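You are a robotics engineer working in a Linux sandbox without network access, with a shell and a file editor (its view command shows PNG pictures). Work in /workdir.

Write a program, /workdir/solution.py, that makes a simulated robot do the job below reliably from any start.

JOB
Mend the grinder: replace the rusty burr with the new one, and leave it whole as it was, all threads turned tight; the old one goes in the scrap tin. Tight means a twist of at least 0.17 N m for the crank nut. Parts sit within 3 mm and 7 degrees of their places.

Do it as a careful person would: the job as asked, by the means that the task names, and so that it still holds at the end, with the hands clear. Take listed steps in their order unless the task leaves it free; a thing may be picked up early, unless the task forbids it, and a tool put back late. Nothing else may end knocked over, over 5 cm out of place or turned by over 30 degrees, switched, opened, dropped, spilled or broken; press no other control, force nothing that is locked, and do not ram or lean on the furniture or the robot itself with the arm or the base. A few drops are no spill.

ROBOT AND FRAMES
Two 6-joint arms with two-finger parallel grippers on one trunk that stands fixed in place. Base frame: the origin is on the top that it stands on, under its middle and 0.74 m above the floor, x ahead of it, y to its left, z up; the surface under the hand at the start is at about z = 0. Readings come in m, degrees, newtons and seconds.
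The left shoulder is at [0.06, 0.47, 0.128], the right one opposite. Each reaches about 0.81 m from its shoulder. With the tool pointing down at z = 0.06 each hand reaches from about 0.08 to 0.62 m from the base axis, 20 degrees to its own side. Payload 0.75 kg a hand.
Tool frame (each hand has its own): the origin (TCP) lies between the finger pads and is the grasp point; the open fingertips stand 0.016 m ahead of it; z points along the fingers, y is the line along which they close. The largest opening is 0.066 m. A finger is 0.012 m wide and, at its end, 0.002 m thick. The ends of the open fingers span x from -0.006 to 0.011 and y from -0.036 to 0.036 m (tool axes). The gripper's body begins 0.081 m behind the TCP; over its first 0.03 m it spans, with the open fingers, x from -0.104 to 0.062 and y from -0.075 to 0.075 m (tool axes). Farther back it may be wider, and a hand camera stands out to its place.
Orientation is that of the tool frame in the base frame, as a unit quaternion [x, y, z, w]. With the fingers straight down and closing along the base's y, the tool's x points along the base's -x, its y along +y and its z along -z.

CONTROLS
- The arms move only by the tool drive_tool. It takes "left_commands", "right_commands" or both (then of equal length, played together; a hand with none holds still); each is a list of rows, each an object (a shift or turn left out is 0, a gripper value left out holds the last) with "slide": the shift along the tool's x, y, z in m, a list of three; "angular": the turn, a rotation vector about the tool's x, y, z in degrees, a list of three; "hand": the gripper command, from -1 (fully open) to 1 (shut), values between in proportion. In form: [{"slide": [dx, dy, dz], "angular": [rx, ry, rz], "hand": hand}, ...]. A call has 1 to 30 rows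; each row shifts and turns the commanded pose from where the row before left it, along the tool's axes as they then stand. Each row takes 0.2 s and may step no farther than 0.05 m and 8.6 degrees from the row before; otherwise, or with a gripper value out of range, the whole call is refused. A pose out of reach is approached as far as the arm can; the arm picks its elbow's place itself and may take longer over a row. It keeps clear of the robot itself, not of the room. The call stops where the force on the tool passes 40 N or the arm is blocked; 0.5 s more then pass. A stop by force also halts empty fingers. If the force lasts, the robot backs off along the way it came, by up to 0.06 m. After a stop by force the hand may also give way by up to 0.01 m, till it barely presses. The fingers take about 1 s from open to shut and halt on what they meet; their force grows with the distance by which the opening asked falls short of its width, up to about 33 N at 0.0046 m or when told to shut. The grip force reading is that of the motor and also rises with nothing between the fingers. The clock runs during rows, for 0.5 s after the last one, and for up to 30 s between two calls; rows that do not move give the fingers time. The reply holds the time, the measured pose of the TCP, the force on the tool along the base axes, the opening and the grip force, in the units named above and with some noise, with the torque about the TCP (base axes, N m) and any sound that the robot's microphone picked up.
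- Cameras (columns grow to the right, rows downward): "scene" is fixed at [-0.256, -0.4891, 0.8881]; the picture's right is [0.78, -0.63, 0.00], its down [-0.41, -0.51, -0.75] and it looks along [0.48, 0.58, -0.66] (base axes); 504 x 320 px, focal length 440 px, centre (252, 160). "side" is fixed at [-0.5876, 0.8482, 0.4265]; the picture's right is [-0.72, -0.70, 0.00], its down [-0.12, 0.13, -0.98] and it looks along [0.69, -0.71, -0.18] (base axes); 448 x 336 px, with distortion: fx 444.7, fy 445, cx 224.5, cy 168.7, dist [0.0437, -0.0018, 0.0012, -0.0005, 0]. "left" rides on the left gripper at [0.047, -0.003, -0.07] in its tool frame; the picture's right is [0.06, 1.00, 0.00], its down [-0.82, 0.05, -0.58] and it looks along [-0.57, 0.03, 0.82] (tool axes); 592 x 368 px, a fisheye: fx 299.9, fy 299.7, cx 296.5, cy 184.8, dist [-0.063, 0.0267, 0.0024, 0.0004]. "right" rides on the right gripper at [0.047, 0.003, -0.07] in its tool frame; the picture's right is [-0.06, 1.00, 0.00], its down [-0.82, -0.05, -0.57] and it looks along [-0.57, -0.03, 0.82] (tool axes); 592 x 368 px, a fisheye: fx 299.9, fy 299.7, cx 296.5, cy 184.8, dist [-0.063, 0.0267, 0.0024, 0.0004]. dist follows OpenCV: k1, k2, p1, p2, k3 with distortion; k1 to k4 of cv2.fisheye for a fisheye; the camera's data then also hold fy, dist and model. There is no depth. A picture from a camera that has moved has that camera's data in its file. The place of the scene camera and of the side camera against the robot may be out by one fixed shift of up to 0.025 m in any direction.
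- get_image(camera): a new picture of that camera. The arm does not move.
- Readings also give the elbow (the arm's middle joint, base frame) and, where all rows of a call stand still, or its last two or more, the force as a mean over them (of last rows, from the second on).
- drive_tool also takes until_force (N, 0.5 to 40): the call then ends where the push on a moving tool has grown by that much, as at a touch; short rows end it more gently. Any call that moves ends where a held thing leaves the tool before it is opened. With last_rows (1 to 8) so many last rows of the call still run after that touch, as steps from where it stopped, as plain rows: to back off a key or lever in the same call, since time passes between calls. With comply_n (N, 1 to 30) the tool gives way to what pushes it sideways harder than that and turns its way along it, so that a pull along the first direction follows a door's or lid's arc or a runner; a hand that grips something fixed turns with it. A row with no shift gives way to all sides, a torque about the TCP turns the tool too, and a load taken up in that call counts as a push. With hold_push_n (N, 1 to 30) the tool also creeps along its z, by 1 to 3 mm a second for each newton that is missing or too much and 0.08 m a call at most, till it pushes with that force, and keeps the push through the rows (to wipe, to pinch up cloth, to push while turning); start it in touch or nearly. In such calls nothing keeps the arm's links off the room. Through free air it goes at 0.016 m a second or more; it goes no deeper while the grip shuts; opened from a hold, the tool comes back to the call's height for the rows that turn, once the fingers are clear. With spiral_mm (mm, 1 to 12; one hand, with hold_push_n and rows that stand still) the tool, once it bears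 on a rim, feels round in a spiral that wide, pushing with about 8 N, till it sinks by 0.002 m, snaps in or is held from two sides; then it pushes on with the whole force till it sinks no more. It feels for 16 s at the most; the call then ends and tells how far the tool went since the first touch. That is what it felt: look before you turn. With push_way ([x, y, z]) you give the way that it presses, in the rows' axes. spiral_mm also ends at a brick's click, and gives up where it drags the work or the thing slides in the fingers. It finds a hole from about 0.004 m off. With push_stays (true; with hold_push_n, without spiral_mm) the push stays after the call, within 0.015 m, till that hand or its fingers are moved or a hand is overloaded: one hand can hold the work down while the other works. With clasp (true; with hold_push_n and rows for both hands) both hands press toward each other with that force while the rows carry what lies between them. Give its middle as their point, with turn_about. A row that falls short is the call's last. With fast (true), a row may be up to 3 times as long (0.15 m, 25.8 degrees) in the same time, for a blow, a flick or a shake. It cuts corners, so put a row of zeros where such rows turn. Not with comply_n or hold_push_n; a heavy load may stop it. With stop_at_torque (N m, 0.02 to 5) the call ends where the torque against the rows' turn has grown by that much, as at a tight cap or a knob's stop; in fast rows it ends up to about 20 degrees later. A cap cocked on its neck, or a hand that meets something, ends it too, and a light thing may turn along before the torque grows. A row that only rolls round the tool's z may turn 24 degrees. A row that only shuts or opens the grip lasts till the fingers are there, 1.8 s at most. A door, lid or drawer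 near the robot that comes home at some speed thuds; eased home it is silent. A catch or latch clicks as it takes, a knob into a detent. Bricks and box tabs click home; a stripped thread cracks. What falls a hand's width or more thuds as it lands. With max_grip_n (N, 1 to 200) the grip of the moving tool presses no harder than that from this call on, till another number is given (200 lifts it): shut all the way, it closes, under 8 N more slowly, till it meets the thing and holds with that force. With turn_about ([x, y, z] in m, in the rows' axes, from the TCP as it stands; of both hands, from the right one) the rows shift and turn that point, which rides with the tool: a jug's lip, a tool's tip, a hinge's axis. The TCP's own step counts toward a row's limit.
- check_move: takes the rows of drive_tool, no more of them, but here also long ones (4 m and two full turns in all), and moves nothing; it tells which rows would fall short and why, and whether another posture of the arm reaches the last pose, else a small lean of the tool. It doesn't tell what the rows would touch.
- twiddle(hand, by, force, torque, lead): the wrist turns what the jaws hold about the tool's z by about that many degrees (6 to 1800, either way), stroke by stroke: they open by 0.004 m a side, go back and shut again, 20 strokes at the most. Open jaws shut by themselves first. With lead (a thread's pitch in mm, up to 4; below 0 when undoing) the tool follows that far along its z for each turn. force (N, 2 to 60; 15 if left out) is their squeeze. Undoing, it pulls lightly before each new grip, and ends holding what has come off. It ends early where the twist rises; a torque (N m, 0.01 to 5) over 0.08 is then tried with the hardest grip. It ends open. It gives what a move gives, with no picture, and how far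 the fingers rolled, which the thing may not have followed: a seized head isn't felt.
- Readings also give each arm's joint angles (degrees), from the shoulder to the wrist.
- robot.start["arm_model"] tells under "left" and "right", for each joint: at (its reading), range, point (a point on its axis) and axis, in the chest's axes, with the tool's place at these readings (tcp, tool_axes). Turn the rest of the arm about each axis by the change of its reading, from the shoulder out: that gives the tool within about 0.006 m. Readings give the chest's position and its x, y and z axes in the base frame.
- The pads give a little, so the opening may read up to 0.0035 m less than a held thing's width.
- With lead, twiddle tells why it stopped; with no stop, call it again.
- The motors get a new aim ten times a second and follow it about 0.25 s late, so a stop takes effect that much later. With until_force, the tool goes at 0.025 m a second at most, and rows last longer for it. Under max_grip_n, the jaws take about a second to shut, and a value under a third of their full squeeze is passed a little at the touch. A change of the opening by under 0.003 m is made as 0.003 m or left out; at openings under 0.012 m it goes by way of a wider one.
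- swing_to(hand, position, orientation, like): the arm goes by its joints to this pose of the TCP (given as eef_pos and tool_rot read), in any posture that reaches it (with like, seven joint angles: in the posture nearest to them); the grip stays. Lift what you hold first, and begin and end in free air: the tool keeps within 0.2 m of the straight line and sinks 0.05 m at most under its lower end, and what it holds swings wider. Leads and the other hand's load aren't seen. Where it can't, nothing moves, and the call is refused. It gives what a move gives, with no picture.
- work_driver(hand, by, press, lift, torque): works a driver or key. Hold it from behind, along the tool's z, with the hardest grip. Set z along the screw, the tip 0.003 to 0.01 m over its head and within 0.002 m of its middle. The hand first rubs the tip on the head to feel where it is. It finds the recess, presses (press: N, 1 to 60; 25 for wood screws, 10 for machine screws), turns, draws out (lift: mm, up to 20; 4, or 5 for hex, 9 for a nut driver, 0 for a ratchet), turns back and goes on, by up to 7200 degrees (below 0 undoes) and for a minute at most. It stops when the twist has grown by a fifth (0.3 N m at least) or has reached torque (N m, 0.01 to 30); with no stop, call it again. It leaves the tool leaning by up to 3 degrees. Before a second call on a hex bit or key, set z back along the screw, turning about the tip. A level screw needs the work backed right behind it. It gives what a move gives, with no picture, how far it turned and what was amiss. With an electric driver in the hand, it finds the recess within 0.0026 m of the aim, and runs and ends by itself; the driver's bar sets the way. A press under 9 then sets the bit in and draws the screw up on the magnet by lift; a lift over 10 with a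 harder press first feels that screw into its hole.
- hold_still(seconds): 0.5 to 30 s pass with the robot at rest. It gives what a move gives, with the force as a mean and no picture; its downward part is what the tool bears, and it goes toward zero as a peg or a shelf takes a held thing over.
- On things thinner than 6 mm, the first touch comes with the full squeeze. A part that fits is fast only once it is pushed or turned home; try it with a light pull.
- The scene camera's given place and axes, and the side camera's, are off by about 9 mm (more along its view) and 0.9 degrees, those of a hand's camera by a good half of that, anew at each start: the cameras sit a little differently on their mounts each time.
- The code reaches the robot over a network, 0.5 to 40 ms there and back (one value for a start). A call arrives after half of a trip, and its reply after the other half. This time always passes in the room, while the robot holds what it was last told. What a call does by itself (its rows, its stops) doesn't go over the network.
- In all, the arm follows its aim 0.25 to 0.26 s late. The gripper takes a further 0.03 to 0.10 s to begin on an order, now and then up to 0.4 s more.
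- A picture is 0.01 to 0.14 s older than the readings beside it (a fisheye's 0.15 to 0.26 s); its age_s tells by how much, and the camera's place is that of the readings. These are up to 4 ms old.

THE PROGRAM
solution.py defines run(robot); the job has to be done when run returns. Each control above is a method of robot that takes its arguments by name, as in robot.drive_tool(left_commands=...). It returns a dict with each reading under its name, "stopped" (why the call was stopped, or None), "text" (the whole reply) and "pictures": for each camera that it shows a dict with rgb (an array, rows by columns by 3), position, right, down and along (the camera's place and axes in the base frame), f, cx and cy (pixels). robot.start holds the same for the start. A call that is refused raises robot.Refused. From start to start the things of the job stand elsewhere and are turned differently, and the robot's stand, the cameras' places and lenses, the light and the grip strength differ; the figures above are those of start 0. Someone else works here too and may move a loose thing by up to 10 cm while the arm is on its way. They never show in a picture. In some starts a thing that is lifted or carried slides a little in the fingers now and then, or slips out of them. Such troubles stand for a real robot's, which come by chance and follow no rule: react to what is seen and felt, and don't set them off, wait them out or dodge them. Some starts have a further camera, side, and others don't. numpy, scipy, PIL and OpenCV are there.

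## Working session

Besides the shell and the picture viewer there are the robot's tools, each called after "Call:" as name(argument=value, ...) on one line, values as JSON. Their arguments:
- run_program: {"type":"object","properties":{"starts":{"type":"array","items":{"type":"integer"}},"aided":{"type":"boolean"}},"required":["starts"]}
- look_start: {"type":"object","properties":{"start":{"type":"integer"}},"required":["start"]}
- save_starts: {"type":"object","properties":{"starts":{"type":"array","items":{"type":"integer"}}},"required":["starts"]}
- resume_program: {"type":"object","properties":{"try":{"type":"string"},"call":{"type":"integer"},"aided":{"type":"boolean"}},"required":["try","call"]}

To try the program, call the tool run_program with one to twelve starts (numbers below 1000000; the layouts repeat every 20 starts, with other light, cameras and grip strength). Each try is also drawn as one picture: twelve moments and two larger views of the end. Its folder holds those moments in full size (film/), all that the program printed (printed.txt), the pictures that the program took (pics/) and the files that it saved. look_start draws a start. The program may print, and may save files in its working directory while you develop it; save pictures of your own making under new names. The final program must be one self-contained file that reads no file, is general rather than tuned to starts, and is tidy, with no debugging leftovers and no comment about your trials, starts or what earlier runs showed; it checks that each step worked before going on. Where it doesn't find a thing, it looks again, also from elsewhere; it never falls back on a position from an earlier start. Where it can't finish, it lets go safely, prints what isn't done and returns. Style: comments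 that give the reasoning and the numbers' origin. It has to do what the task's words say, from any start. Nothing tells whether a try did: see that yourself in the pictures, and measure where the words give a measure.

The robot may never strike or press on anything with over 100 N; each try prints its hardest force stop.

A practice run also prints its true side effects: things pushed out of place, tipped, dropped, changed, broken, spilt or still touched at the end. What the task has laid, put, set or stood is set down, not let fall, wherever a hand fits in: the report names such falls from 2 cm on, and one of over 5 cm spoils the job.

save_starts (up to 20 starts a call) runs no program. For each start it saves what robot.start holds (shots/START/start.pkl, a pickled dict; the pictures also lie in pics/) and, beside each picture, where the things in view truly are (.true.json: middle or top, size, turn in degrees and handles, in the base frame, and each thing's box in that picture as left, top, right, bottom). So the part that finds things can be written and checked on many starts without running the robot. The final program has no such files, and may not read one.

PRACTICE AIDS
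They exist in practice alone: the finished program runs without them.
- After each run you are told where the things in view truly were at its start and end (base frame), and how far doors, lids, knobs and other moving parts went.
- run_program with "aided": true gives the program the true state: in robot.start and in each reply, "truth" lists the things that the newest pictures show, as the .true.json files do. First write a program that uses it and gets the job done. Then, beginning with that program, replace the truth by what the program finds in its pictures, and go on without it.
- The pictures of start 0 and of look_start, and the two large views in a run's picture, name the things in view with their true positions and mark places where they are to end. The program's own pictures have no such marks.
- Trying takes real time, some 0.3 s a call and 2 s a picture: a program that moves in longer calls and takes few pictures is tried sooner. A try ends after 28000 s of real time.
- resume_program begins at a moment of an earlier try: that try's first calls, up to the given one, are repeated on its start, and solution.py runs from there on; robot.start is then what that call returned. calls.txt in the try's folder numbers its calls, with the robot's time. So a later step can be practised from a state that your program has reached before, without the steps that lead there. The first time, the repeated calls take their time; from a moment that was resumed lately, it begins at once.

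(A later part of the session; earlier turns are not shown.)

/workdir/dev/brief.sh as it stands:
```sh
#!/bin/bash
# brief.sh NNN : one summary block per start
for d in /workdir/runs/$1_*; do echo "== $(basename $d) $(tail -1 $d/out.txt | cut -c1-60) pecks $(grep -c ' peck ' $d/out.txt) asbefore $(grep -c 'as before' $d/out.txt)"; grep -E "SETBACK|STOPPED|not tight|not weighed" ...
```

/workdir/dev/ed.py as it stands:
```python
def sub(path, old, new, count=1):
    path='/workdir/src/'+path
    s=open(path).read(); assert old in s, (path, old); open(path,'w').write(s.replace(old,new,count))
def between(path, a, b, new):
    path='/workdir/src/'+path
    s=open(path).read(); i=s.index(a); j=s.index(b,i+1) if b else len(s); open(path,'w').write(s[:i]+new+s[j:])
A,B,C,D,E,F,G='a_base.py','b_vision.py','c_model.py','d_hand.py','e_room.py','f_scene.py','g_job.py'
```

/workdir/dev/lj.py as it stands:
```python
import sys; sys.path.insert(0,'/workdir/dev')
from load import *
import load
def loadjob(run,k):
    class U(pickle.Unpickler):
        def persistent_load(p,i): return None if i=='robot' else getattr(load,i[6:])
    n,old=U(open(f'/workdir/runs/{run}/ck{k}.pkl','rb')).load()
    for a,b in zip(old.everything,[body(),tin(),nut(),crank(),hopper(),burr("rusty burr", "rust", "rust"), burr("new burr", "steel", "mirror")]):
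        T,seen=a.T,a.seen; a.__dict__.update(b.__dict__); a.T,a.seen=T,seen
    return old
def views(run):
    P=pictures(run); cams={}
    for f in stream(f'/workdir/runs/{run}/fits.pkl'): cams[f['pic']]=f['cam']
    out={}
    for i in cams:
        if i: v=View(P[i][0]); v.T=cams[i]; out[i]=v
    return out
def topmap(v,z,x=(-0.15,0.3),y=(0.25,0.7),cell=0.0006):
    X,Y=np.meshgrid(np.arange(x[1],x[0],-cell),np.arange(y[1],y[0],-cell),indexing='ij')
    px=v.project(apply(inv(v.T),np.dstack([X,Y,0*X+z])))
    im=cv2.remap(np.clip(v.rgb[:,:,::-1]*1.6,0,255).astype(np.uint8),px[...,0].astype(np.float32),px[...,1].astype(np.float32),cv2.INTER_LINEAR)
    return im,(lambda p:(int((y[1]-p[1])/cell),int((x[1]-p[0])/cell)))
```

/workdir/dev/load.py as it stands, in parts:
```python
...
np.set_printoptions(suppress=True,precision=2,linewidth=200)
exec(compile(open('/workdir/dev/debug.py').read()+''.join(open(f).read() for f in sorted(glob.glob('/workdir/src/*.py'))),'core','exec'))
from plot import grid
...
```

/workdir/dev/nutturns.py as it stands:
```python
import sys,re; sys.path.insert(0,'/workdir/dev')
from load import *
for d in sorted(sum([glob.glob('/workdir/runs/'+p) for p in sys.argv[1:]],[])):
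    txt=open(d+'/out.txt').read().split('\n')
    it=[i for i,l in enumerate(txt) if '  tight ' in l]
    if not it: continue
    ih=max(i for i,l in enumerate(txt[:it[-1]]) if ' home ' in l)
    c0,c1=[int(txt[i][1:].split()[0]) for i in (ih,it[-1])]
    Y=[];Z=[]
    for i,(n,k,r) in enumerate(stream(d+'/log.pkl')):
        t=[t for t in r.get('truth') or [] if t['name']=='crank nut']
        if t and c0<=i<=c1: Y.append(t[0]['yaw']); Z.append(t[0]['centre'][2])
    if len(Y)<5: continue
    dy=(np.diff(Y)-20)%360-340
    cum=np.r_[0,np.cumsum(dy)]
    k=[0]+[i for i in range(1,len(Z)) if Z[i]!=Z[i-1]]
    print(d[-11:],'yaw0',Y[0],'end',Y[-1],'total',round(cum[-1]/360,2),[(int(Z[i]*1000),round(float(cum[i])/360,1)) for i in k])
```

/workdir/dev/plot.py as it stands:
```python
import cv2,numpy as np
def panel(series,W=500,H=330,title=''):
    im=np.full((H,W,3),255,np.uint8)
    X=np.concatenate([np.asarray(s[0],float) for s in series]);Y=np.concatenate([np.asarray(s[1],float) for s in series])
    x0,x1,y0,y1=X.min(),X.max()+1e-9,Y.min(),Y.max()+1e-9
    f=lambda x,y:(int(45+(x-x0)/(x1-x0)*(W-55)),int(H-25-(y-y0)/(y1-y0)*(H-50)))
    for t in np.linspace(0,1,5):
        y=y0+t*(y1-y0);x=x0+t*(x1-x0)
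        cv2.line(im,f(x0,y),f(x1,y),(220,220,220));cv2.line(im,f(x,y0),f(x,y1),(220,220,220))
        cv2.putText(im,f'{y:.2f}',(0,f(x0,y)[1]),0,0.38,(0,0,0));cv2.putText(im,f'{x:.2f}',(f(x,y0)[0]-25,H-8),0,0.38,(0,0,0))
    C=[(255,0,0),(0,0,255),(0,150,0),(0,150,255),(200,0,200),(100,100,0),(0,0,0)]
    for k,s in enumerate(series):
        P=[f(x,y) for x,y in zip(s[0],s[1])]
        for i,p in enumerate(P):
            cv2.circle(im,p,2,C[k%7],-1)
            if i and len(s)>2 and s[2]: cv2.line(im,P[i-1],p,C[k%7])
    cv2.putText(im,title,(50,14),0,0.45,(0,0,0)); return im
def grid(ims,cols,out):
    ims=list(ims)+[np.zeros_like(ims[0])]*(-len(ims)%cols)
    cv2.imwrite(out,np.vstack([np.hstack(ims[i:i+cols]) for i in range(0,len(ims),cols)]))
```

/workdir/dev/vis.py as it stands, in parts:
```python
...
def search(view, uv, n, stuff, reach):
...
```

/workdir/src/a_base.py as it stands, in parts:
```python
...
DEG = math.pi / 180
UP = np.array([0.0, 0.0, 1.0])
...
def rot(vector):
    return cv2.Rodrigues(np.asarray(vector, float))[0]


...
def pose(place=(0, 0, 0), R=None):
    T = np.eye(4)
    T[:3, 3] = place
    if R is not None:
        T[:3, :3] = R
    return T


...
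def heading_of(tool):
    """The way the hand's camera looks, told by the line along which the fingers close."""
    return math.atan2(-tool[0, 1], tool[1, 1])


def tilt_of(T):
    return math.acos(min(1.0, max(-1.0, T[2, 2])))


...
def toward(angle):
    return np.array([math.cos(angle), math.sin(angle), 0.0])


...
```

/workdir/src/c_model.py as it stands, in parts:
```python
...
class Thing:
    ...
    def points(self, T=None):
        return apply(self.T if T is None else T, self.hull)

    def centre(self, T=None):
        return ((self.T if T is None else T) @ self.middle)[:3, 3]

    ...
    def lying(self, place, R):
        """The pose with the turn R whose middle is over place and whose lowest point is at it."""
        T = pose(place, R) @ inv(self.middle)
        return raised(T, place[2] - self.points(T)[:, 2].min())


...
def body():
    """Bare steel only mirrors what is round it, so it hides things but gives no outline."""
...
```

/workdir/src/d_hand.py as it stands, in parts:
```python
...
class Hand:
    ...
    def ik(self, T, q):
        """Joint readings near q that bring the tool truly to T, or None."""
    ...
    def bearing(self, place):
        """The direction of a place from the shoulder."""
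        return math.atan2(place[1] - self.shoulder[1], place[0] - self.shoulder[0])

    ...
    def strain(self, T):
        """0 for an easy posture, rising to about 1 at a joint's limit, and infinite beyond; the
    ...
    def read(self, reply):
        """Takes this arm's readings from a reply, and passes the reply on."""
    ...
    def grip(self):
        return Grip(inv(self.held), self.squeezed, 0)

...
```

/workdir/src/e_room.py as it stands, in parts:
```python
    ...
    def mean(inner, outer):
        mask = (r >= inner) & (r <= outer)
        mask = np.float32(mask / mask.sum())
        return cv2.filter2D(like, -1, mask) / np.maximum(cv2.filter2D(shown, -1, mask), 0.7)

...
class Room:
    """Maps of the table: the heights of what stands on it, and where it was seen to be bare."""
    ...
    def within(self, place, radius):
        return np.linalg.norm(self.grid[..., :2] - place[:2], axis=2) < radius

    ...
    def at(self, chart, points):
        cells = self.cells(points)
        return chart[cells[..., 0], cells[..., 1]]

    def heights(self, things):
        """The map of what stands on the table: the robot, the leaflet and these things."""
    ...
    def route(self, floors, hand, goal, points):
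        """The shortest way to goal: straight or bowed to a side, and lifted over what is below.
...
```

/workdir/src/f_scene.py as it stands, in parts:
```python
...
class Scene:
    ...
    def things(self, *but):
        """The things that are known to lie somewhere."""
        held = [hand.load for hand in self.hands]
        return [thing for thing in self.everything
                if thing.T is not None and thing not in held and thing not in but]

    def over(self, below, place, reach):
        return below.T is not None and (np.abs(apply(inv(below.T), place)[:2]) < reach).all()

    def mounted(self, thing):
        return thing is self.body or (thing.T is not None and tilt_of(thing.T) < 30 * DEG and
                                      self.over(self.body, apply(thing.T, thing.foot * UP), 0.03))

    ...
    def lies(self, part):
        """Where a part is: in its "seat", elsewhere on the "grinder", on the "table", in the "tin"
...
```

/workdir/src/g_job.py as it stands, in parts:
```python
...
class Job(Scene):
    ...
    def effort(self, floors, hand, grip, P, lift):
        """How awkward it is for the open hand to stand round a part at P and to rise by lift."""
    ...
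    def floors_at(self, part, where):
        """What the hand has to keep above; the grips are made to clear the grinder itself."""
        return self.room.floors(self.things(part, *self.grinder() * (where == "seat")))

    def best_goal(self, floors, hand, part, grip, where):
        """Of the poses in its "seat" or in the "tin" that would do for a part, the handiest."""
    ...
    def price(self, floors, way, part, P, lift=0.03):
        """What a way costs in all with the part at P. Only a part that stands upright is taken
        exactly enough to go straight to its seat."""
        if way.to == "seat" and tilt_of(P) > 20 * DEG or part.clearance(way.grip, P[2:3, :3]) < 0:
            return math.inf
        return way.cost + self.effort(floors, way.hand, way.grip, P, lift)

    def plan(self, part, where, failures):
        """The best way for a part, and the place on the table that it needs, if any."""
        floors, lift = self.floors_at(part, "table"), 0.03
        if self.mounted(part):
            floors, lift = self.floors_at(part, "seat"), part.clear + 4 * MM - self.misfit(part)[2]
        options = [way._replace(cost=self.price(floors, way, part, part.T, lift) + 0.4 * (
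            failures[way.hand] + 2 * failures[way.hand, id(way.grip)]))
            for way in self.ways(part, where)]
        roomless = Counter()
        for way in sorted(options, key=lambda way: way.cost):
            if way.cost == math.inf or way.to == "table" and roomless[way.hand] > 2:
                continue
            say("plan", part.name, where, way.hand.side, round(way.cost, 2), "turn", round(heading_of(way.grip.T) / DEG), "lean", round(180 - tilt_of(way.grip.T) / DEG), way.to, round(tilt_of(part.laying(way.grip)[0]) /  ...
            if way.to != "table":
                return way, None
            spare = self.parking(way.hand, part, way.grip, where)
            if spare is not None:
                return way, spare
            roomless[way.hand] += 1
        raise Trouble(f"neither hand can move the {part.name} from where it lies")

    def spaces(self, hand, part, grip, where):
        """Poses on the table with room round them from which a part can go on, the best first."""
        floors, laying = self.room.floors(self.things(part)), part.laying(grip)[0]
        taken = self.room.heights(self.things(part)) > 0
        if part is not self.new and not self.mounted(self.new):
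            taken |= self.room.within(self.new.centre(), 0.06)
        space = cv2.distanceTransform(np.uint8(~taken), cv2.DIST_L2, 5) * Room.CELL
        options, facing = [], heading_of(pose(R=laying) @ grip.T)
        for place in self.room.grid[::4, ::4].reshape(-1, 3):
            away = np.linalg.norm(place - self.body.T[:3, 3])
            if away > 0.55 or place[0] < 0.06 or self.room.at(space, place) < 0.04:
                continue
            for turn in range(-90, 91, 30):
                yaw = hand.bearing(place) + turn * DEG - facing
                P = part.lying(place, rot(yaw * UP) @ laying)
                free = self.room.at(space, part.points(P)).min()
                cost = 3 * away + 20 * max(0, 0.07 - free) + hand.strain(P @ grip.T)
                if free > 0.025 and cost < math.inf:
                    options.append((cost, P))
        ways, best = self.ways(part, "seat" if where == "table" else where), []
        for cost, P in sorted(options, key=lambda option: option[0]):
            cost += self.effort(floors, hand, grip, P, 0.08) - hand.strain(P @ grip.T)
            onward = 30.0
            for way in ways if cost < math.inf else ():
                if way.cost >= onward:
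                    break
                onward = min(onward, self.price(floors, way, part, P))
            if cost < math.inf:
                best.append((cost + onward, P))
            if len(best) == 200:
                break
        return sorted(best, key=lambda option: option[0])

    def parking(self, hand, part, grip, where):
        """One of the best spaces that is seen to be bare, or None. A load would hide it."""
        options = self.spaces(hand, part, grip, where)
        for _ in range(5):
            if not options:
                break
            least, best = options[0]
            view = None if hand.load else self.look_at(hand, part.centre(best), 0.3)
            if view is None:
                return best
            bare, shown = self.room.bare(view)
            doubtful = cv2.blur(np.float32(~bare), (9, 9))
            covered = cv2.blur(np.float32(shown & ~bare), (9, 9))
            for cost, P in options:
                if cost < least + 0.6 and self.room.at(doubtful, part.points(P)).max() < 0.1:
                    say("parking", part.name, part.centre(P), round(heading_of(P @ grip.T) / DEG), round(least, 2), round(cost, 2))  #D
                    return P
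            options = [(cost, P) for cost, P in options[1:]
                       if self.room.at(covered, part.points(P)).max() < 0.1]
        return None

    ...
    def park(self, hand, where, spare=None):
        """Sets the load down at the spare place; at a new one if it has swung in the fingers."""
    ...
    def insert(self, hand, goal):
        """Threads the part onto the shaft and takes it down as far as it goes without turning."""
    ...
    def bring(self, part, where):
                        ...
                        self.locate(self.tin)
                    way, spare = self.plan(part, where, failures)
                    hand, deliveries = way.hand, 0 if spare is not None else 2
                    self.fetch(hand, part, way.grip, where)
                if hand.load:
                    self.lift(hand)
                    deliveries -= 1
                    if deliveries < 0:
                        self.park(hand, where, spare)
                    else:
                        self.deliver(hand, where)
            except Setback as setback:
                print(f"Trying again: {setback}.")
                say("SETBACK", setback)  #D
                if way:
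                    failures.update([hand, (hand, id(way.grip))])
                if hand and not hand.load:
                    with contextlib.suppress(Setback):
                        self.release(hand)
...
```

```bash
cd /workdir && cat > dev/plansim.py <<'E'
"""plansim.py seed0 n : runs the planner alone, with things shifted and tumbled at random"""
import sys,time; sys.path.insert(0,'/workdir/dev')
from lj import *
import load, os
load.say=lambda *a:None
runs={}
for d in sorted(glob.glob('/workdir/runs/03[0-4]*/ck1.pkl')):
    r=d.split('/')[-2]
    if os.path.exists(d.replace('ck1','ck0')): runs[int(r.split('start')[1])%20]=r
def free(job,thing,T):
    h=job.room.heights(job.things(thing))>0
    h=cv2.dilate(np.uint8(h),np.ones((5,5),np.uint8))
    pts=thing.points(T); pts=np.vstack([pts,(pts+pts.mean(0))/2])
    return not job.room.at(h,pts).any() and pts[:,0].min()>0.0
def shift(job,thing,rng):
    for _ in range(30):
        T=pose(rng.uniform(0.04,0.1)*toward(rng.uniform(0,7)))@thing.T
        if free(job,thing,T): thing.T=T; return
def tumble(job,part,near,rng):
    for _ in range(60):
        R=rot(rng.uniform(0,7)*UP)@part.layings[rng.integers(len(part.layings))]
        T=part.lying(near*(1,1,0)+rng.uniform(0,0.13)*toward(rng.uniform(0,7)),R)
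        if free(job,part,T): part.T=T; return True
def routed(job,hand,start,goal,points,but=()):
    q=hand.ik(start,hand.q) 
    if q is None: return True
    keep=hand.q; hand.q=q
    ok=job.room.route(job.room.floors(job.things(*but)),hand,goal,points) is not None
    hand.q=keep; return ok
def sim(seed):
    rng=np.random.default_rng(seed); job=loadjob(runs[seed%20],1); log=[]
    job.parking=lambda hand,part,grip,where: next((P for _,P in job.spaces(hand,part,grip,where)),None)
    steps=[(job.nut,'table'),(job.crank,'table'),(job.hopper,'table'),(job.old,'tin'),(job.new,'seat'),(job.hopper,'seat'),(job.crank,'seat'),(job.nut,'seat')]
    mv,slip=rng.integers(3,8),rng.integers(0,12)
    for k,(part,where) in enumerate(steps):
        if k==mv and seed>=20: shift(job,job.tin if k==3 else part,rng)
        if k==slip and seed>=20 and tumble(job,part,job.body.T[:3,3] if rng.random()<.5 else part.centre(),rng): log.append(f'[{part.name} tumbled {tilt_of(part.T)/DEG:.0f}]')
        failures=Counter()
        for n in range(8):
            if job.lies(part)==where: break
            try: way,spare=job.plan(part,where,failures)
            except Trouble as t: return 'FAIL '+str(t)+f' {part.centre()} tilt {tilt_of(part.T)/DEG:.0f}',log
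            if spare is not None: part.T=spare; failures['table']+=1
            else: part.T=job.best_goal(job.floors_at(part,where),way.hand,part,way.grip,where)[1]
            log.append(f'{part.name[:3]}:{way.hand.side[0]}{way.cost:.1f}'+(f'({part.centre()[0]:.2f},{part.centre()[1]:.2f})' if spare is not None else '!'))
        else: return 'LOOP '+part.name,log
    return 'ok',log
for seed in range(int(sys.argv[1]),int(sys.argv[2])):
    t=time.time(); r,log=sim(seed); print(seed,r,f'{time.time()-t:.0f}s',' '.join(log),flush=True)
E
python3 - <<'E'
import sys; sys.path.insert(0,'dev')
from ed import *
sub(G,'''        """The best way for a part, and the place on the table that it needs, if any."""''','''        """The best way for a part, and the place on the table that it needs, if any. A hand or
        grip that has failed costs more each time, and so does each further stop on the table."""''')
sub(G,'''            failures[way.hand] + 2 * failures[way.hand, id(way.grip)]))
''','''            failures[way.hand] + 2 * failures[way.hand, id(way.grip)] + 5 * failures[way.to]))
''')
sub(G,'''                        self.park(hand, where, spare)
                    else:''','''                        self.park(hand, where, spare)
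                        failures["table"] += 1
                    else:''')
between(G,'''    def spaces(''','''    def parking(''','''    def spaces(self, hand, part, grip, where):
        """Poses on the table with room round them from which a part can go on, the best first."""
        floors, laying = self.room.floors(self.things(part)), part.laying(grip)[0]
        taken = self.room.heights(self.things(part)) > 0
        if part is not self.new and not self.mounted(self.new):
            taken |= self.room.within(self.new.centre(), 0.06)
        space = cv2.distanceTransform(np.uint8(~taken), cv2.DIST_L2, 5) * Room.CELL
        ways = self.ways(part, "seat" if where == "table" else where)
        takers = {way.hand for way in ways if way.to != "table"} or self.hands
        options, facing = [], heading_of(pose(R=laying) @ grip.T)
        for place in self.room.grid[::4, ::4].reshape(-1, 3):
            away = np.linalg.norm(place - self.body.T[:3, 3])
            if away > 0.55 or place[0] < 0.06 or self.room.at(space, place) < 0.04:
                continue
            # It should lie near a hand that can finish its way. Both arms reach only a strip down
            # the middle, so by choice that is kept free for handing over.
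            far = min(np.linalg.norm(place - taker.shoulder) for taker in takers)
            remote = 3 * away + 20 * max(0, far - 0.55) + (abs(place[1]) < 0.12)
            for turn in range(-90, 91, 30):
                yaw = hand.bearing(place) + turn * DEG - facing
                P = part.lying(place, rot(yaw * UP) @ laying)
                free = self.room.at(space, part.points(P)).min()
                cost = remote + 20 * max(0, 0.07 - free) + hand.strain(P @ grip.T)
                if free > 0.025 and cost < math.inf:
                    options.append((cost, P))
        # Only the 200 most promising are priced in full. Yet another stop counts double.
        ways = sorted((way._replace(cost=way.cost + 3 * (way.to == "table")) for way in ways),
                      key=lambda way: way.cost)
        best = []
        for cost, P in sorted(options, key=lambda option: option[0]):
            cost += self.effort(floors, hand, grip, P, 0.08) - hand.strain(P @ grip.T)
            onward = 30.0
            for way in ways if cost < math.inf else ():
                if way.cost >= onward:
                    break
                onward = min(onward, self.price(floors, way, part, P))
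            if cost < math.inf:
                best.append((cost + onward, P))
            if len(best) == 200:
                break
        return sorted(best, key=lambda option: option[0])

''')
E
cd dev && (timeout 560 python3 plansim.py 0 10 > ../v/ps0.txt 2>&1 & timeout 560 python3 plansim.py 10 20 > ../v/ps1.txt 2>&1; wait); cat ../v/ps0.txt ../v/ps1.txt
```

```text
0 ok 5s cra:l3.0(0.07,0.18) cra:l3.2(0.33,0.34) hop:l3.2(0.51,0.36) rus:l0.7! new:l0.3! hop:l0.2! cra:l0.2! cra:l0.0!
1 ok 5s cra:l3.0(0.25,0.28) cra:l3.2(0.29,0.38) hop:l3.2(0.43,0.46) rus:r2.2! new:l0.2! hop:l0.2! cra:l0.2! cra:l0.0!
2 ok 5s cra:r3.2(0.33,-0.14) cra:r3.2(0.13,-0.20) hop:r3.3(0.41,-0.40) rus:r0.8! new:l0.3! hop:r0.2! cra:r0.2! cra:r0.2!
3 ok 5s cra:l3.0(0.23,0.28) cra:l3.2(0.07,0.22) hop:l3.2(0.35,0.34) rus:r2.0! new:r2.4! hop:l0.2! cra:l0.2! cra:l0.0!
4 ok 6s cra:l3.5(0.37,0.14) cra:l3.2(0.31,0.26) hop:l3.5(0.37,0.38) rus:r0.9! new:l0.3! hop:l0.4! cra:l0.2! cra:l0.5!
5 ok 6s cra:l3.1(0.13,0.16) cra:l3.2(0.19,0.26) hop:l3.3(0.27,0.38) rus:r1.4! new:l0.4! hop:l0.2! cra:l0.2! cra:l0.1!
6 ok 7s cra:l3.0(0.25,0.24) cra:l3.2(0.07,0.18) hop:l3.2(0.33,0.46) rus:r1.4! new:l3.3(0.21,0.34) new:l0.2! hop:l0.1! cra:l0.2! cra:l0.0!
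7 ok 5s cra:r3.0(0.13,-0.20) cra:r3.2(0.23,-0.26) hop:r3.2(0.29,-0.44) rus:r0.4! new:l1.4! hop:r0.2! cra:r0.2! cra:r0.0!
8 ok 9s cra:l3.0(0.11,0.14) cra:l3.2(0.31,0.40) hop:l3.2(0.11,0.26) rus:l3.2(0.17,-0.04) rus:r0.6! new:l0.2! hop:l0.2! cra:l0.2! cra:l0.0!
9 ok 6s cra:l3.5(0.11,0.16) cra:l3.2(0.35,0.12) hop:l3.5(0.39,0.32) rus:r0.9! new:l0.2! hop:l0.4! cra:l0.2! cra:l0.5!
10 ok 6s cra:r3.4(0.13,-0.16) cra:r3.2(0.15,-0.26) hop:r3.4(0.51,-0.22) rus:r0.9! new:l0.3! hop:r0.4! cra:r0.2! cra:r0.4!
11 ok 5s cra:l3.1(0.35,0.26) cra:l3.2(0.09,0.12) hop:l3.3(0.29,0.38) rus:r1.8! new:l0.2! hop:l0.2! cra:l0.2! cra:l0.1!
12 ok 6s cra:r3.8(0.39,-0.18) cra:r3.4(0.09,-0.22) hop:r3.8(0.51,-0.24) rus:r1.1! new:l0.4! hop:r0.7! cra:r0.3! cra:r0.9!
13 ok 6s cra:r3.5(0.39,-0.14) cra:r3.2(0.11,-0.16) hop:r3.5(0.43,-0.40) rus:r0.9! new:l0.4! hop:r0.4! cra:r0.2! cra:r0.5!
14 ok 6s cra:l3.1(0.35,0.22) cra:l3.2(0.45,0.14) hop:l3.3(0.29,0.34) rus:r1.8! new:l0.2! hop:l0.2! cra:l0.2! cra:l0.1!
15 ok 6s cra:l3.1(0.13,0.14) cra:l3.2(0.29,0.36) hop:l3.3(0.15,0.26) rus:r1.8! new:l0.8! hop:l0.2! cra:l0.2! cra:l0.1!
16 ok 6s cra:l3.2(0.35,0.22) cra:l3.2(0.23,0.24) hop:l3.3(0.31,0.36) rus:r1.8! new:l0.5! hop:l0.2! cra:l0.2! cra:l0.2!
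17 ok 6s cra:r3.1(0.13,-0.14) cra:r3.2(0.07,-0.24) hop:r3.3(0.43,-0.34) rus:r0.8! new:l0.8! hop:r0.2! cra:r0.2! cra:r0.1!
18 ok 9s cra:l3.0(0.29,0.32) cra:l3.2(0.33,0.40) hop:l3.2(0.39,0.52) rus:l3.2(0.17,0.00) rus:r0.1! new:l0.2! hop:l0.2! cra:l0.2! cra:l0.0!
19 ok 6s cra:l3.5(0.13,0.16) cra:r3.2(0.11,-0.16) hop:r3.5(0.39,-0.16) rus:r0.5! new:l0.2! hop:r0.4! cra:r0.2! cra:l0.5!
```

```bash
cd /workdir/dev && export OMP_NUM_THREADS=1 && (timeout 570 python3 plansim.py 20 100 > ../v/ps0.txt 2>&1 & timeout 570 python3 plansim.py 100 180 > ../v/ps1.txt 2>&1; wait); cat ../v/ps0.txt ../v/ps1.txt | awk '{print $2}' | sort | uniq -c; cat ../v/ps0.txt ../v/ps1.txt | grep -v " ok " | cut -c1-330; cat ../v/ps0.txt ../v/ps1.txt | grep " ok " | awk '{n=gsub(/\(/,"("); print n}' | sort | uniq -c
```

```text
     18 FAIL
    124 ok
20 FAIL neither hand can move the rusty burr from where it lies [0.13 0.17 0.02] tilt 90 6s cra:l3.0(0.07,0.18) cra:l3.2(0.33,0.34) hop:l3.2(0.51,0.36) [rusty burr tumbled 90]
35 FAIL neither hand can move the new burr from where it lies [0.37 0.21 0.02] tilt 90 5s cra:l3.1(0.13,0.14) cra:l3.2(0.29,0.36) hop:l3.3(0.15,0.26) rus:r1.8! [new burr tumbled 90]
45 FAIL neither hand can move the crank from where it lies [0.23 0.21 0.02] tilt 132 5s cra:l3.1(0.13,0.16) cra:l3.2(0.19,0.26) hop:l3.3(0.27,0.38) rus:r1.4! new:l0.4! hop:l0.2! [crank tumbled 132]
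53 FAIL neither hand can move the crank nut from where it lies [ 0.15 -0.04  0.01] tilt 0 5s [crank nut tumbled 0] cra:r3.2(0.15,-0.20) hop:r3.5(0.39,-0.14) rus:r0.9! new:l0.4! hop:r0.4! cra:r3.0(0.15,-0.20) cra:r0.2!
59 FAIL neither hand can move the crank nut from where it lies [ 0.33 -0.09  0.01] tilt 43 8s cra:l3.5(0.13,0.16) cra:r3.2(0.11,-0.16) hop:r3.5(0.39,-0.16) rus:r0.5! new:l0.2! hop:r0.4! cra:r3.0(0.11,-0.16) cra:r0.2! [crank nut tumbled 43]
60 FAIL neither hand can move the rusty burr from where it lies [0.34 0.18 0.01] tilt 180 7s cra:l3.0(0.07,0.18) cra:l3.2(0.33,0.34) hop:l3.2(0.51,0.36) [rusty burr tumbled 180]
69 FAIL neither hand can move the crank from where it lies [0.36 0.01 0.02] tilt 132 5s cra:l3.5(0.11,0.16) cra:l3.2(0.35,0.12) hop:l3.5(0.39,0.32) rus:r0.9! new:l0.2! hop:l0.4! [crank tumbled 132]
71 FAIL neither hand can move the rusty burr from where it lies [0.3  0.17 0.01] tilt 180 6s cra:l3.1(0.35,0.26) cra:l3.2(0.09,0.12) hop:l3.3(0.29,0.38) [rusty burr tumbled 180]
75 FAIL neither hand can move the hopper from where it lies [0.41 0.09 0.04] tilt 64 4s cra:l3.1(0.13,0.14) cra:l3.2(0.29,0.36) [hopper tumbled 64] rus:r1.8! new:l0.8!
86 FAIL neither hand can move the crank nut from where it lies [0.29 0.03 0.01] tilt 43 7s cra:l3.0(0.25,0.24) cra:l3.2(0.07,0.18) hop:l3.2(0.33,0.46) rus:r1.4! new:l3.3(0.21,0.34) new:l0.2! hop:l0.1! cra:l0.2! [crank nut tumbled 43]
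105 FAIL neither hand can move the crank nut from where it lies [0.04 0.09 0.01] tilt 43 6s cra:l3.1(0.13,0.16) cra:l3.2(0.19,0.26) hop:l3.3(0.27,0.38) rus:r1.4! new:l0.2! hop:l0.2! cra:l0.2! [crank nut tumbled 43]
111 FAIL neither hand can move the crank from where it lies [ 0.18 -0.    0.02] tilt 132 4s cra:l3.1(0.35,0.26) [crank tumbled 132] hop:l3.3(0.29,0.38) rus:r1.8! new:l0.2! hop:l0.2!
126 FAIL neither hand can move the crank nut from where it lies [ 0.09 -0.01  0.01] tilt 180 4s [crank nut tumbled 180] cra:l3.2(0.07,0.18) hop:l3.2(0.19,0.22) rus:r1.4! new:l1.2! hop:l0.1! cra:l0.2!
127 FAIL neither hand can move the crank nut from where it lies [0.14 0.   0.01] tilt 43 3s [crank nut tumbled 43] cra:r3.2(0.21,-0.24) hop:r3.2(0.07,-0.18) rus:r0.4! new:l1.4! hop:r0.2! cra:r0.2!
129 FAIL neither hand can move the new burr from where it lies [0.37 0.04 0.02] tilt 90 5s cra:l3.5(0.11,0.16) cra:l3.2(0.35,0.12) hop:l3.5(0.39,0.32) rus:r0.9! [new burr tumbled 90]
131 FAIL neither hand can move the crank nut from where it lies [0.39 0.13 0.01] tilt 90 6s cra:l3.1(0.35,0.26) cra:l3.2(0.09,0.12) hop:l3.3(0.29,0.38) rus:r1.8! new:l0.2! hop:l0.2! cra:l0.2! [crank nut tumbled 90]
149 FAIL neither hand can move the crank nut from where it lies [ 0.27 -0.13  0.01] tilt 90 3s [crank nut tumbled 90] cra:l3.2(0.09,0.16) hop:l3.5(0.39,0.32) rus:r0.9! new:l0.2! hop:l0.4! cra:l0.2!
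168 FAIL neither hand can move the rusty burr from where it lies [0.19 0.06 0.02] tilt 90 7s cra:l3.0(0.11,0.14) cra:l3.2(0.31,0.40) hop:l3.2(0.11,0.26) [rusty burr tumbled 90]
     61 3
     46 4
     13 5
      3 6
      1 7
```

```bash
cd /workdir && python3 - <<'E'
import re,glob
n=0
for f in sorted(glob.glob('runs/02[4-9]*/out.txt')+glob.glob('runs/03*/out.txt')):
    L=open(f).read().splitlines(); n+=any('find the grinder' in l for l in L[:5])
    step=''
    for i,l in enumerate(L):
        if '=====' in l: step=l.split('=====')[1]
        if 'slipped' in l:
            name=re.search(r'the (.*) slipped',l)[1]
            g=max([j for j in range(i) if 'at grip' in L[j]] or [0])
            dt=int(re.search(r' (\d+)s\]',l)[1])-int(re.search(r' (\d+)s\]',L[g])[1])
            nx=next((x for x in L[i:] if ('note '+name+' at' in x or 'mounted '+name+' [' in x)),'')
            pv=next((x for x in L[i::-1] if ('note '+name+' at' in x)),'')
            print(f[5:16],step[:22].ljust(22),name.ljust(10),dt,'s', 'weighed' if any('weigh' in x for x in L[g:i]) else '       ','|',pv.split('truth')[-1][5:40].ljust(36),'->','MOUNTED' if 'mounted' in nx else '',nx.split('truth')[-1][5:50])
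print(n)
E
```

```text
024_start19  put the crank back    crank      8 s weighed | [107. 160.  20.] yaw 9.0 tilt 0      ->  [141. 209.  14.] yaw 23.0 tilt 75
024_start8/  take the crank nut of crank nut  119 s         |                                      -> MOUNTED [295. 100. 194.] yaw 238.0 tilt 0
025_start10  seat the new burr     new burr   10 s weighed | [238. 152.  11.] yaw -48.0 tilt 0    ->  [203. 169.  25.] yaw -22.0 tilt 90
025_start24  put the crank back    crank      10 s weighed | [ 329. -258.   20.] yaw -52.0 tilt   ->  [ 228. -379.   14.] yaw 159.0 tilt 75
026_start26  take the hopper off   hopper     20 s weighed |                                      ->  [282. 419.  31.] yaw 79.0 tilt 0
026_start30  put the rusty burr in rusty burr 6 s         |                                      -> MOUNTED [244.   0. 108.] yaw 1.0 tilt 0
026_start31  take the crank off    crank      14 s weighed |                                      ->  [ 74. 120.  14.] yaw 7.0 tilt 75
026_start31  seat the new burr     new burr   6 s         | [219. 198.  11.] yaw 2.0 tilt 0      ->  [208. 200.  11.] yaw 2.0 tilt 0
026_start35  put the rusty burr in rusty burr 9 s         |                                      -> MOUNTED [294.  49. 118.] yaw 30.0 tilt 0
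030_start31  take the hopper off   hopper     6 s         |                                      -> MOUNTED [295.  50. 138.] yaw -12.0 tilt 0
031_start43  put the rusty burr in rusty burr 7 s         |                                      -> MOUNTED [194. 100. 108.] yaw 0.0 tilt 0
031_start44  take the crank off    crank      14 s weighed |                                      ->  [328. 208.  14.] yaw 35.0 tilt 75
033_start44  take the crank off    crank      16 s weighed |                                      ->  [370. 185.  14.] yaw 10.0 tilt 75
033_start53  put the hopper back   hopper     9 s weighed | [ 430. -395.   31.] yaw -79.0 tilt   ->  [ 407. -339.   40.] yaw -73.0 tilt 64
034_start62  take the hopper off   hopper     7 s         |                                      -> MOUNTED [195.   0. 138.] yaw 1.0 tilt 0
034_start78  put the rusty burr in rusty burr 7 s         |                                      -> MOUNTED [294. 150. 108.] yaw -1.0 tilt 0
66
```

```bash
cd /workdir && dev/brief.sh 034 | grep -v "not tight"; sed -n '/===== screw the crank/,$p' runs/034_start63/out.txt | grep -v "creep\|blob\|known\|stroke\|bite" | cut -c1-190 | head -40; sed -n '/===== put the crank back/,/===== screw/p' runs/034_start77/out.txt | grep -v "creep" | cut -c1-190; python3 dev/nutturns.py '034*'
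```

```text
== 034_start60 [630 p70 960s] END 0 959.5 pecks 5 asbefore 0
[385 p48 585s] SETBACK the crank does not lie as it did
== 034_start61 [573 p62 850s] END 0 850.4 pecks 2 asbefore 0
== 034_start62 [557 p69 879s] END 0 879.2 pecks 0 asbefore 1
[179 p25 316s] SETBACK the hopper slipped out of the fingers
[277 p41 465s] SETBACK the new burr does not lie as it did
== 034_start63 [623 p69 935s] END 0 934.8 pecks 5 asbefore 0
[472 p55 672s] SETBACK the crank nut does not lie as it did
[488 p59 697s] SETBACK the crank nut does not lie as it did
== 034_start64 [578 p64 868s] END 0 867.7 pecks 3 asbefore 0
[315 p42 500s] SETBACK the hopper does not lie as it did
== 034_start65 [574 p62 870s] END 0 869.7 pecks 4 asbefore 1
== 034_start66 [605 p68 906s] END 0 906.3 pecks 2 asbefore 0
== 034_start67 [534 p62 866s] END 0 865.8 pecks 0 asbefore 2
== 034_start68 [611 p70 937s] END 0 937.0 pecks 3 asbefore 0
== 034_start69 [532 p62 822s] END 0 822.5 pecks 0 asbefore 0
== 034_start77 [620 p67 918s] END 0 918.3 pecks 2 asbefore 4
[309 p43 502s] SETBACK the hopper does not lie as it did
[437 p54 643s] SETBACK the crank does not go on
== 034_start78 [696 p109 1079s] END 6 1078.6 pecks 0 asbefore 0
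[214 p32 356s] SETBACK the rusty burr slipped out of the fingers
[695 p109 1075s] STOPPED the rusty burr could not be brought to the tin
[462 p52 657s] ===== screw the crank nut tight
[462 p52 657s] checkpoint 8 call 462
[465 p53 661s]   note crank nut at [230.9 280.    5.5] yaw 56.0 tilt 0.0 | truth@465 [233. 275.   7.] yaw 127.0 tilt 0
[465 p53 661s] plan crank nut seat left 0.0 turn -90 lean 0 seat 0
[469 p54 668s]   note crank nut at [230.3 280.1   5.5] yaw 56.0 tilt 0.0 | truth@469 [233. 275.   7.] yaw 127.0 tilt 0
[472 p55 672s]   note crank nut at [230.9 280.2   8. ] yaw 56.0 tilt 166.2 | truth@472 [233. 275.   7.] yaw 127.0 tilt 0
[472 p55 672s] SETBACK the crank nut does not lie as it did
[478 p56 678s]   note crank nut at [231.  280.1   7.9] yaw 57.2 tilt 166.1 | truth@478 [233. 275.   7.] yaw 127.0 tilt 0
[478 p56 678s] plan crank nut seat left 12.41 turn -135 lean 135 table 90
[481 p57 688s] parking crank nut [0.31 0.3  0.01] 26 7.98 7.98
[485 p58 694s]   note crank nut at [228.8 277.7   7.6] yaw -106.6 tilt 168.9 | truth@485 [233. 275.   7.] yaw 127.0 tilt 0
[488 p59 697s]   note crank nut at [229.8 279.1   8.4] yaw -106.5 tilt 0.0 | truth@488 [233. 275.   7.] yaw 127.0 tilt 0
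[488 p59 697s] SETBACK the crank nut does not lie as it did
[494 p60 708s]   note crank nut at [230.2 280.1   5.5] yaw -106.5 tilt 0.0 | truth@494 [233. 275.   7.] yaw 127.0 tilt 0
[494 p60 708s] plan crank nut seat left 0.8 turn 75 lean 0 seat 0
[498 p61 713s]   note crank nut at [229.6 280.    5.6] yaw -106.5 tilt 0.0 | truth@498 [233. 275.   7.] yaw 127.0 tilt 0
[501 p62 716s]   note crank nut at [230.4 280.3   5.5] yaw -106.5 tilt 0.0 | truth@501 [233. 275.   7.] yaw 127.0 tilt 0
[505 p62 721s]   at grip [-0.52  0.    0.02  0.12  0.35  0.06]
[510 p63 726s]   weigh crank nut [-0.32 -0.13 -0.85 -0.18 -0.61  0.07] 0.94 65
[514 p64 736s]   calibrate left [0.22 1.14 0.68 0.29 0.11 0.57] 0.79 141
[514 p64 736s]   weigh crank nut [ 0.24  0.   -0.42  0.23  0.31  0.02] 0.99 70
[514 p64 736s]   over gate [-2.23 -0.74 23.5   0.33  0.33 -0.19] at [192.7 104.4 211.5] yaw -150.0 tilt 0.5 | truth@514 [193.  99. 212.] yaw 85.0 tilt 1
[533 p64 750s]   home [-0.    0.21  6.02 -1.08 -0.09 -0.33] at [195.  105.1 194. ] yaw -150.2 tilt 1.1 | truth@533 [195. 100. 194.] yaw 87.0 tilt 0
[579 p64 877s]   stopped: stopped in row 14 (left hand): the torque grew by the amount asked; the commanded pose is now the measured one
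[594 p64 894s]   not tight 0.13 [0.   0.11 0.09 0.09 0.05 0.12 0.13 0.16 0.21 0.18 0.23] 0.0231
[605 p64 905s]   tight 0.13 [0.   0.1  0.1  0.02 0.15 0.21 0.26 0.29] 0.0231
[611 p65 912s]   calibrate left [-0.35 -0.87 -0.83 -0.15 -0.56  0.02] 0.82 241
[611 p65 912s]   mounted crank nut [ 0.02 -0.1   0.96 -1.22  0.61  0.  ] 0.93 at [195.5 104.7 189. ] yaw 54.0 tilt 1.3 | truth@611 [195. 100. 189.] yaw 84.0 tilt 0
[611 p65 912s] ===== see that all is in its place
[611 p65 912s] checkpoint 9 call 611
[613 p66 913s]   calibrate left [ 0.19 -0.3  -0.23 -0.29 -0.19  0.18] 0.88 103
[613 p66 913s]   mounted hopper [-0.49  1.03  0.96  0.16  0.33  3.39] 0.79 at [194.9 105.8 139. ] yaw 3.5 tilt 0.4 | truth@613 [195. 100. 138.] yaw 3.0 tilt 0
[615 p67 915s]   calibrate left [-0.09 -0.15 -0.01 -0.3  -0.58  0.34] 0.75 231
[615 p67 915s]   mounted crank [ 0.21  0.01  0.92  0.69 -0.21 -0.39] 0.95 at [195.2  62.3 189.4] yaw -0.2 tilt 0.7 | truth@615 [195.  58. 189.] yaw -1.0 tilt 0
[617 p68 916s]   calibrate left [ 0.1  -0.21 -0.07 -0.01 -0.36  0.36] 0.79 242
[617 p68 916s]   mounted crank nut [ 0.37 -0.05  1.17 -1.15  1.22  0.  ] 0.91 at [195.9 104.8 189.2] yaw 54.0 tilt 1.6 | truth@617 [195. 100. 189.] yaw 84.0 tilt 0
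[622 p69 930s]   note rusty burr at [ 119.  -199.6   12.9] yaw -89.0 tilt 0.0 | truth@622 [ 118. -205.   15.] yaw -90.0 tilt 0
[623 p69 935s] END 0 934.8
[379 p49 582s] ===== put the crank back
[379 p49 582s] checkpoint 7 call 379
[382 p50 588s]     known crank 0.98 96
[382 p50 588s]   note crank at [  71.2 -217.5   19.1] yaw 27.4 tilt 0.0 | truth@382 [  68. -218.   20.] yaw 27.0 tilt 0
[382 p50 588s] plan crank seat right 0.18 turn 90 lean 12 seat 0
[386 p51 593s]     known crank 0.99 100
[386 p51 593s]   note crank at [  70.4 -217.5   18.8] yaw 27.4 tilt 0.0 | truth@386 [  68. -218.   20.] yaw 27.0 tilt 0
[389 p52 596s]     known crank 0.92 74
[389 p52 596s]   note crank at [  69.9 -217.8   20.7] yaw 27.6 tilt 0.0 | truth@389 [  68. -218.   20.] yaw 27.0 tilt 0
[395 p52 602s]   at grip [ 0.41  0.34  0.64  0.33 -0.07 -0.03]
[399 p53 605s]   weigh crank [ 0.07 -0.08 -0.2  -0.01 -2.69  0.65] 1.0 76
[403 p54 616s]   calibrate right [ 0.07  1.38  0.18  0.3   0.04 -0.63] 0.93 81
[403 p54 616s]   weigh crank [] as before 0.81
[403 p54 616s]   over gate [ 1.54 -2.84 40.15 -0.07 -0.25 -0.28] at [298.7 -93.4 229.2] yaw 0.1 tilt 0.3 | truth@403 [297. -94. 231.] yaw 0.0 tilt 2
[414 p54 625s]     peck 0.5500000000000002 0.9526279441628824 0.0
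[432 p54 638s]     peck 0.5500000000000002 0.9526279441628824 0.0
[437 p54 643s] SETBACK the crank does not go on
[441 p55 646s]   weigh crank [] as before 0.68
[444 p56 649s]   calibrate right [ 0.37  0.07  0.01  0.02 -0.21 -0.29] 0.88 82
[444 p56 649s]   weigh crank [] as before 0.83
[444 p56 649s]   over gate [ 1.94  1.34 40.2   0.37 -0.2  -0.26] at [299.1 -89.2 228.9] yaw 0.1 tilt 0.4 | truth@444 [297. -90. 230.] yaw 0.0 tilt 1
[470 p56 669s]   home [-1.11 -0.28  0.17  0.49 -1.37  0.12] at [296.4 -90.9 188.8] yaw 0.5 tilt 1.5 | truth@470 [295. -92. 190.] yaw 0.0 tilt 2
[476 p57 677s]   calibrate right [ 0.33 -0.17 -0.79 -0.19  0.37 -0.16] 0.77 275
[476 p57 677s]   mounted crank [-0.23 -0.11  0.41  4.25  0.89  0.8 ] 0.93 at [298.  -92.1 186.2] yaw 1.2 tilt 4.3 | truth@476 [295. -93. 187.] yaw 0.0 tilt 4
[476 p57 677s] ===== screw the crank nut tight
034_start60 yaw0 -34.0 end -36.0 total -6.01 [(194, 0.0), (193, -1.1), (192, -2.2), (191, -3.1), (190, -4.6), (189, -5.5)]
034_start61 yaw0 -4.0 end -4.0 total -6.0 [(194, 0.0), (193, -1.1), (192, -2.2), (191, -3.1), (190, -4.0), (189, -5.5)]
034_start62 yaw0 -18.0 end -19.0 total -6.0 [(194, 0.0), (193, -1.1), (192, -2.2), (191, -3.1), (190, -4.6), (189, -5.5)]
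034_start63 yaw0 -3.0 end -6.0 total -6.01 [(194, 0.0), (193, -1.1), (192, -2.2), (191, -3.1), (190, -4.6), (189, -5.5)]
034_start64 yaw0 -51.0 end -52.0 total -6.0 [(194, 0.0), (193, -1.2), (192, -2.1), (191, -3.0), (192, -3.0), (191, -3.6), (190, -4.5), (189, -5.4)]
034_start65 yaw0 -17.0 end -20.0 total -6.01 [(194, 0.0), (193, -1.1), (192, -2.2), (191, -3.1), (190, -4.6), (189, -5.5)]
034_start66 yaw0 -17.0 end -20.0 total -6.01 [(194, 0.0), (193, -1.1), (192, -2.2), (191, -3.1), (190, -4.6), (189, -5.5)]
034_start67 yaw0 -16.0 end -18.0 total -6.01 [(194, 0.0), (193, -1.1), (192, -2.2), (191, -3.1), (190, -4.6), (189, -5.5)]
034_start68 yaw0 -17.0 end -17.0 total -6.0 [(194, 0.0), (193, -1.1), (192, -2.2), (191, -3.1), (190, -4.6), (189, -5.5)]
034_start69 yaw0 9.0 end 6.0 total -6.01 [(194, 0.0), (193, -1.1), (192, -2.0), (191, -3.1), (190, -4.0), (189, -5.6)]
034_start77 yaw0 -30.0 end -32.0 total -6.01 [(194, 0.0), (193, -1.0), (192, -2.2), (191, -3.1), (190, -4.6), (189, -5.5)]
```

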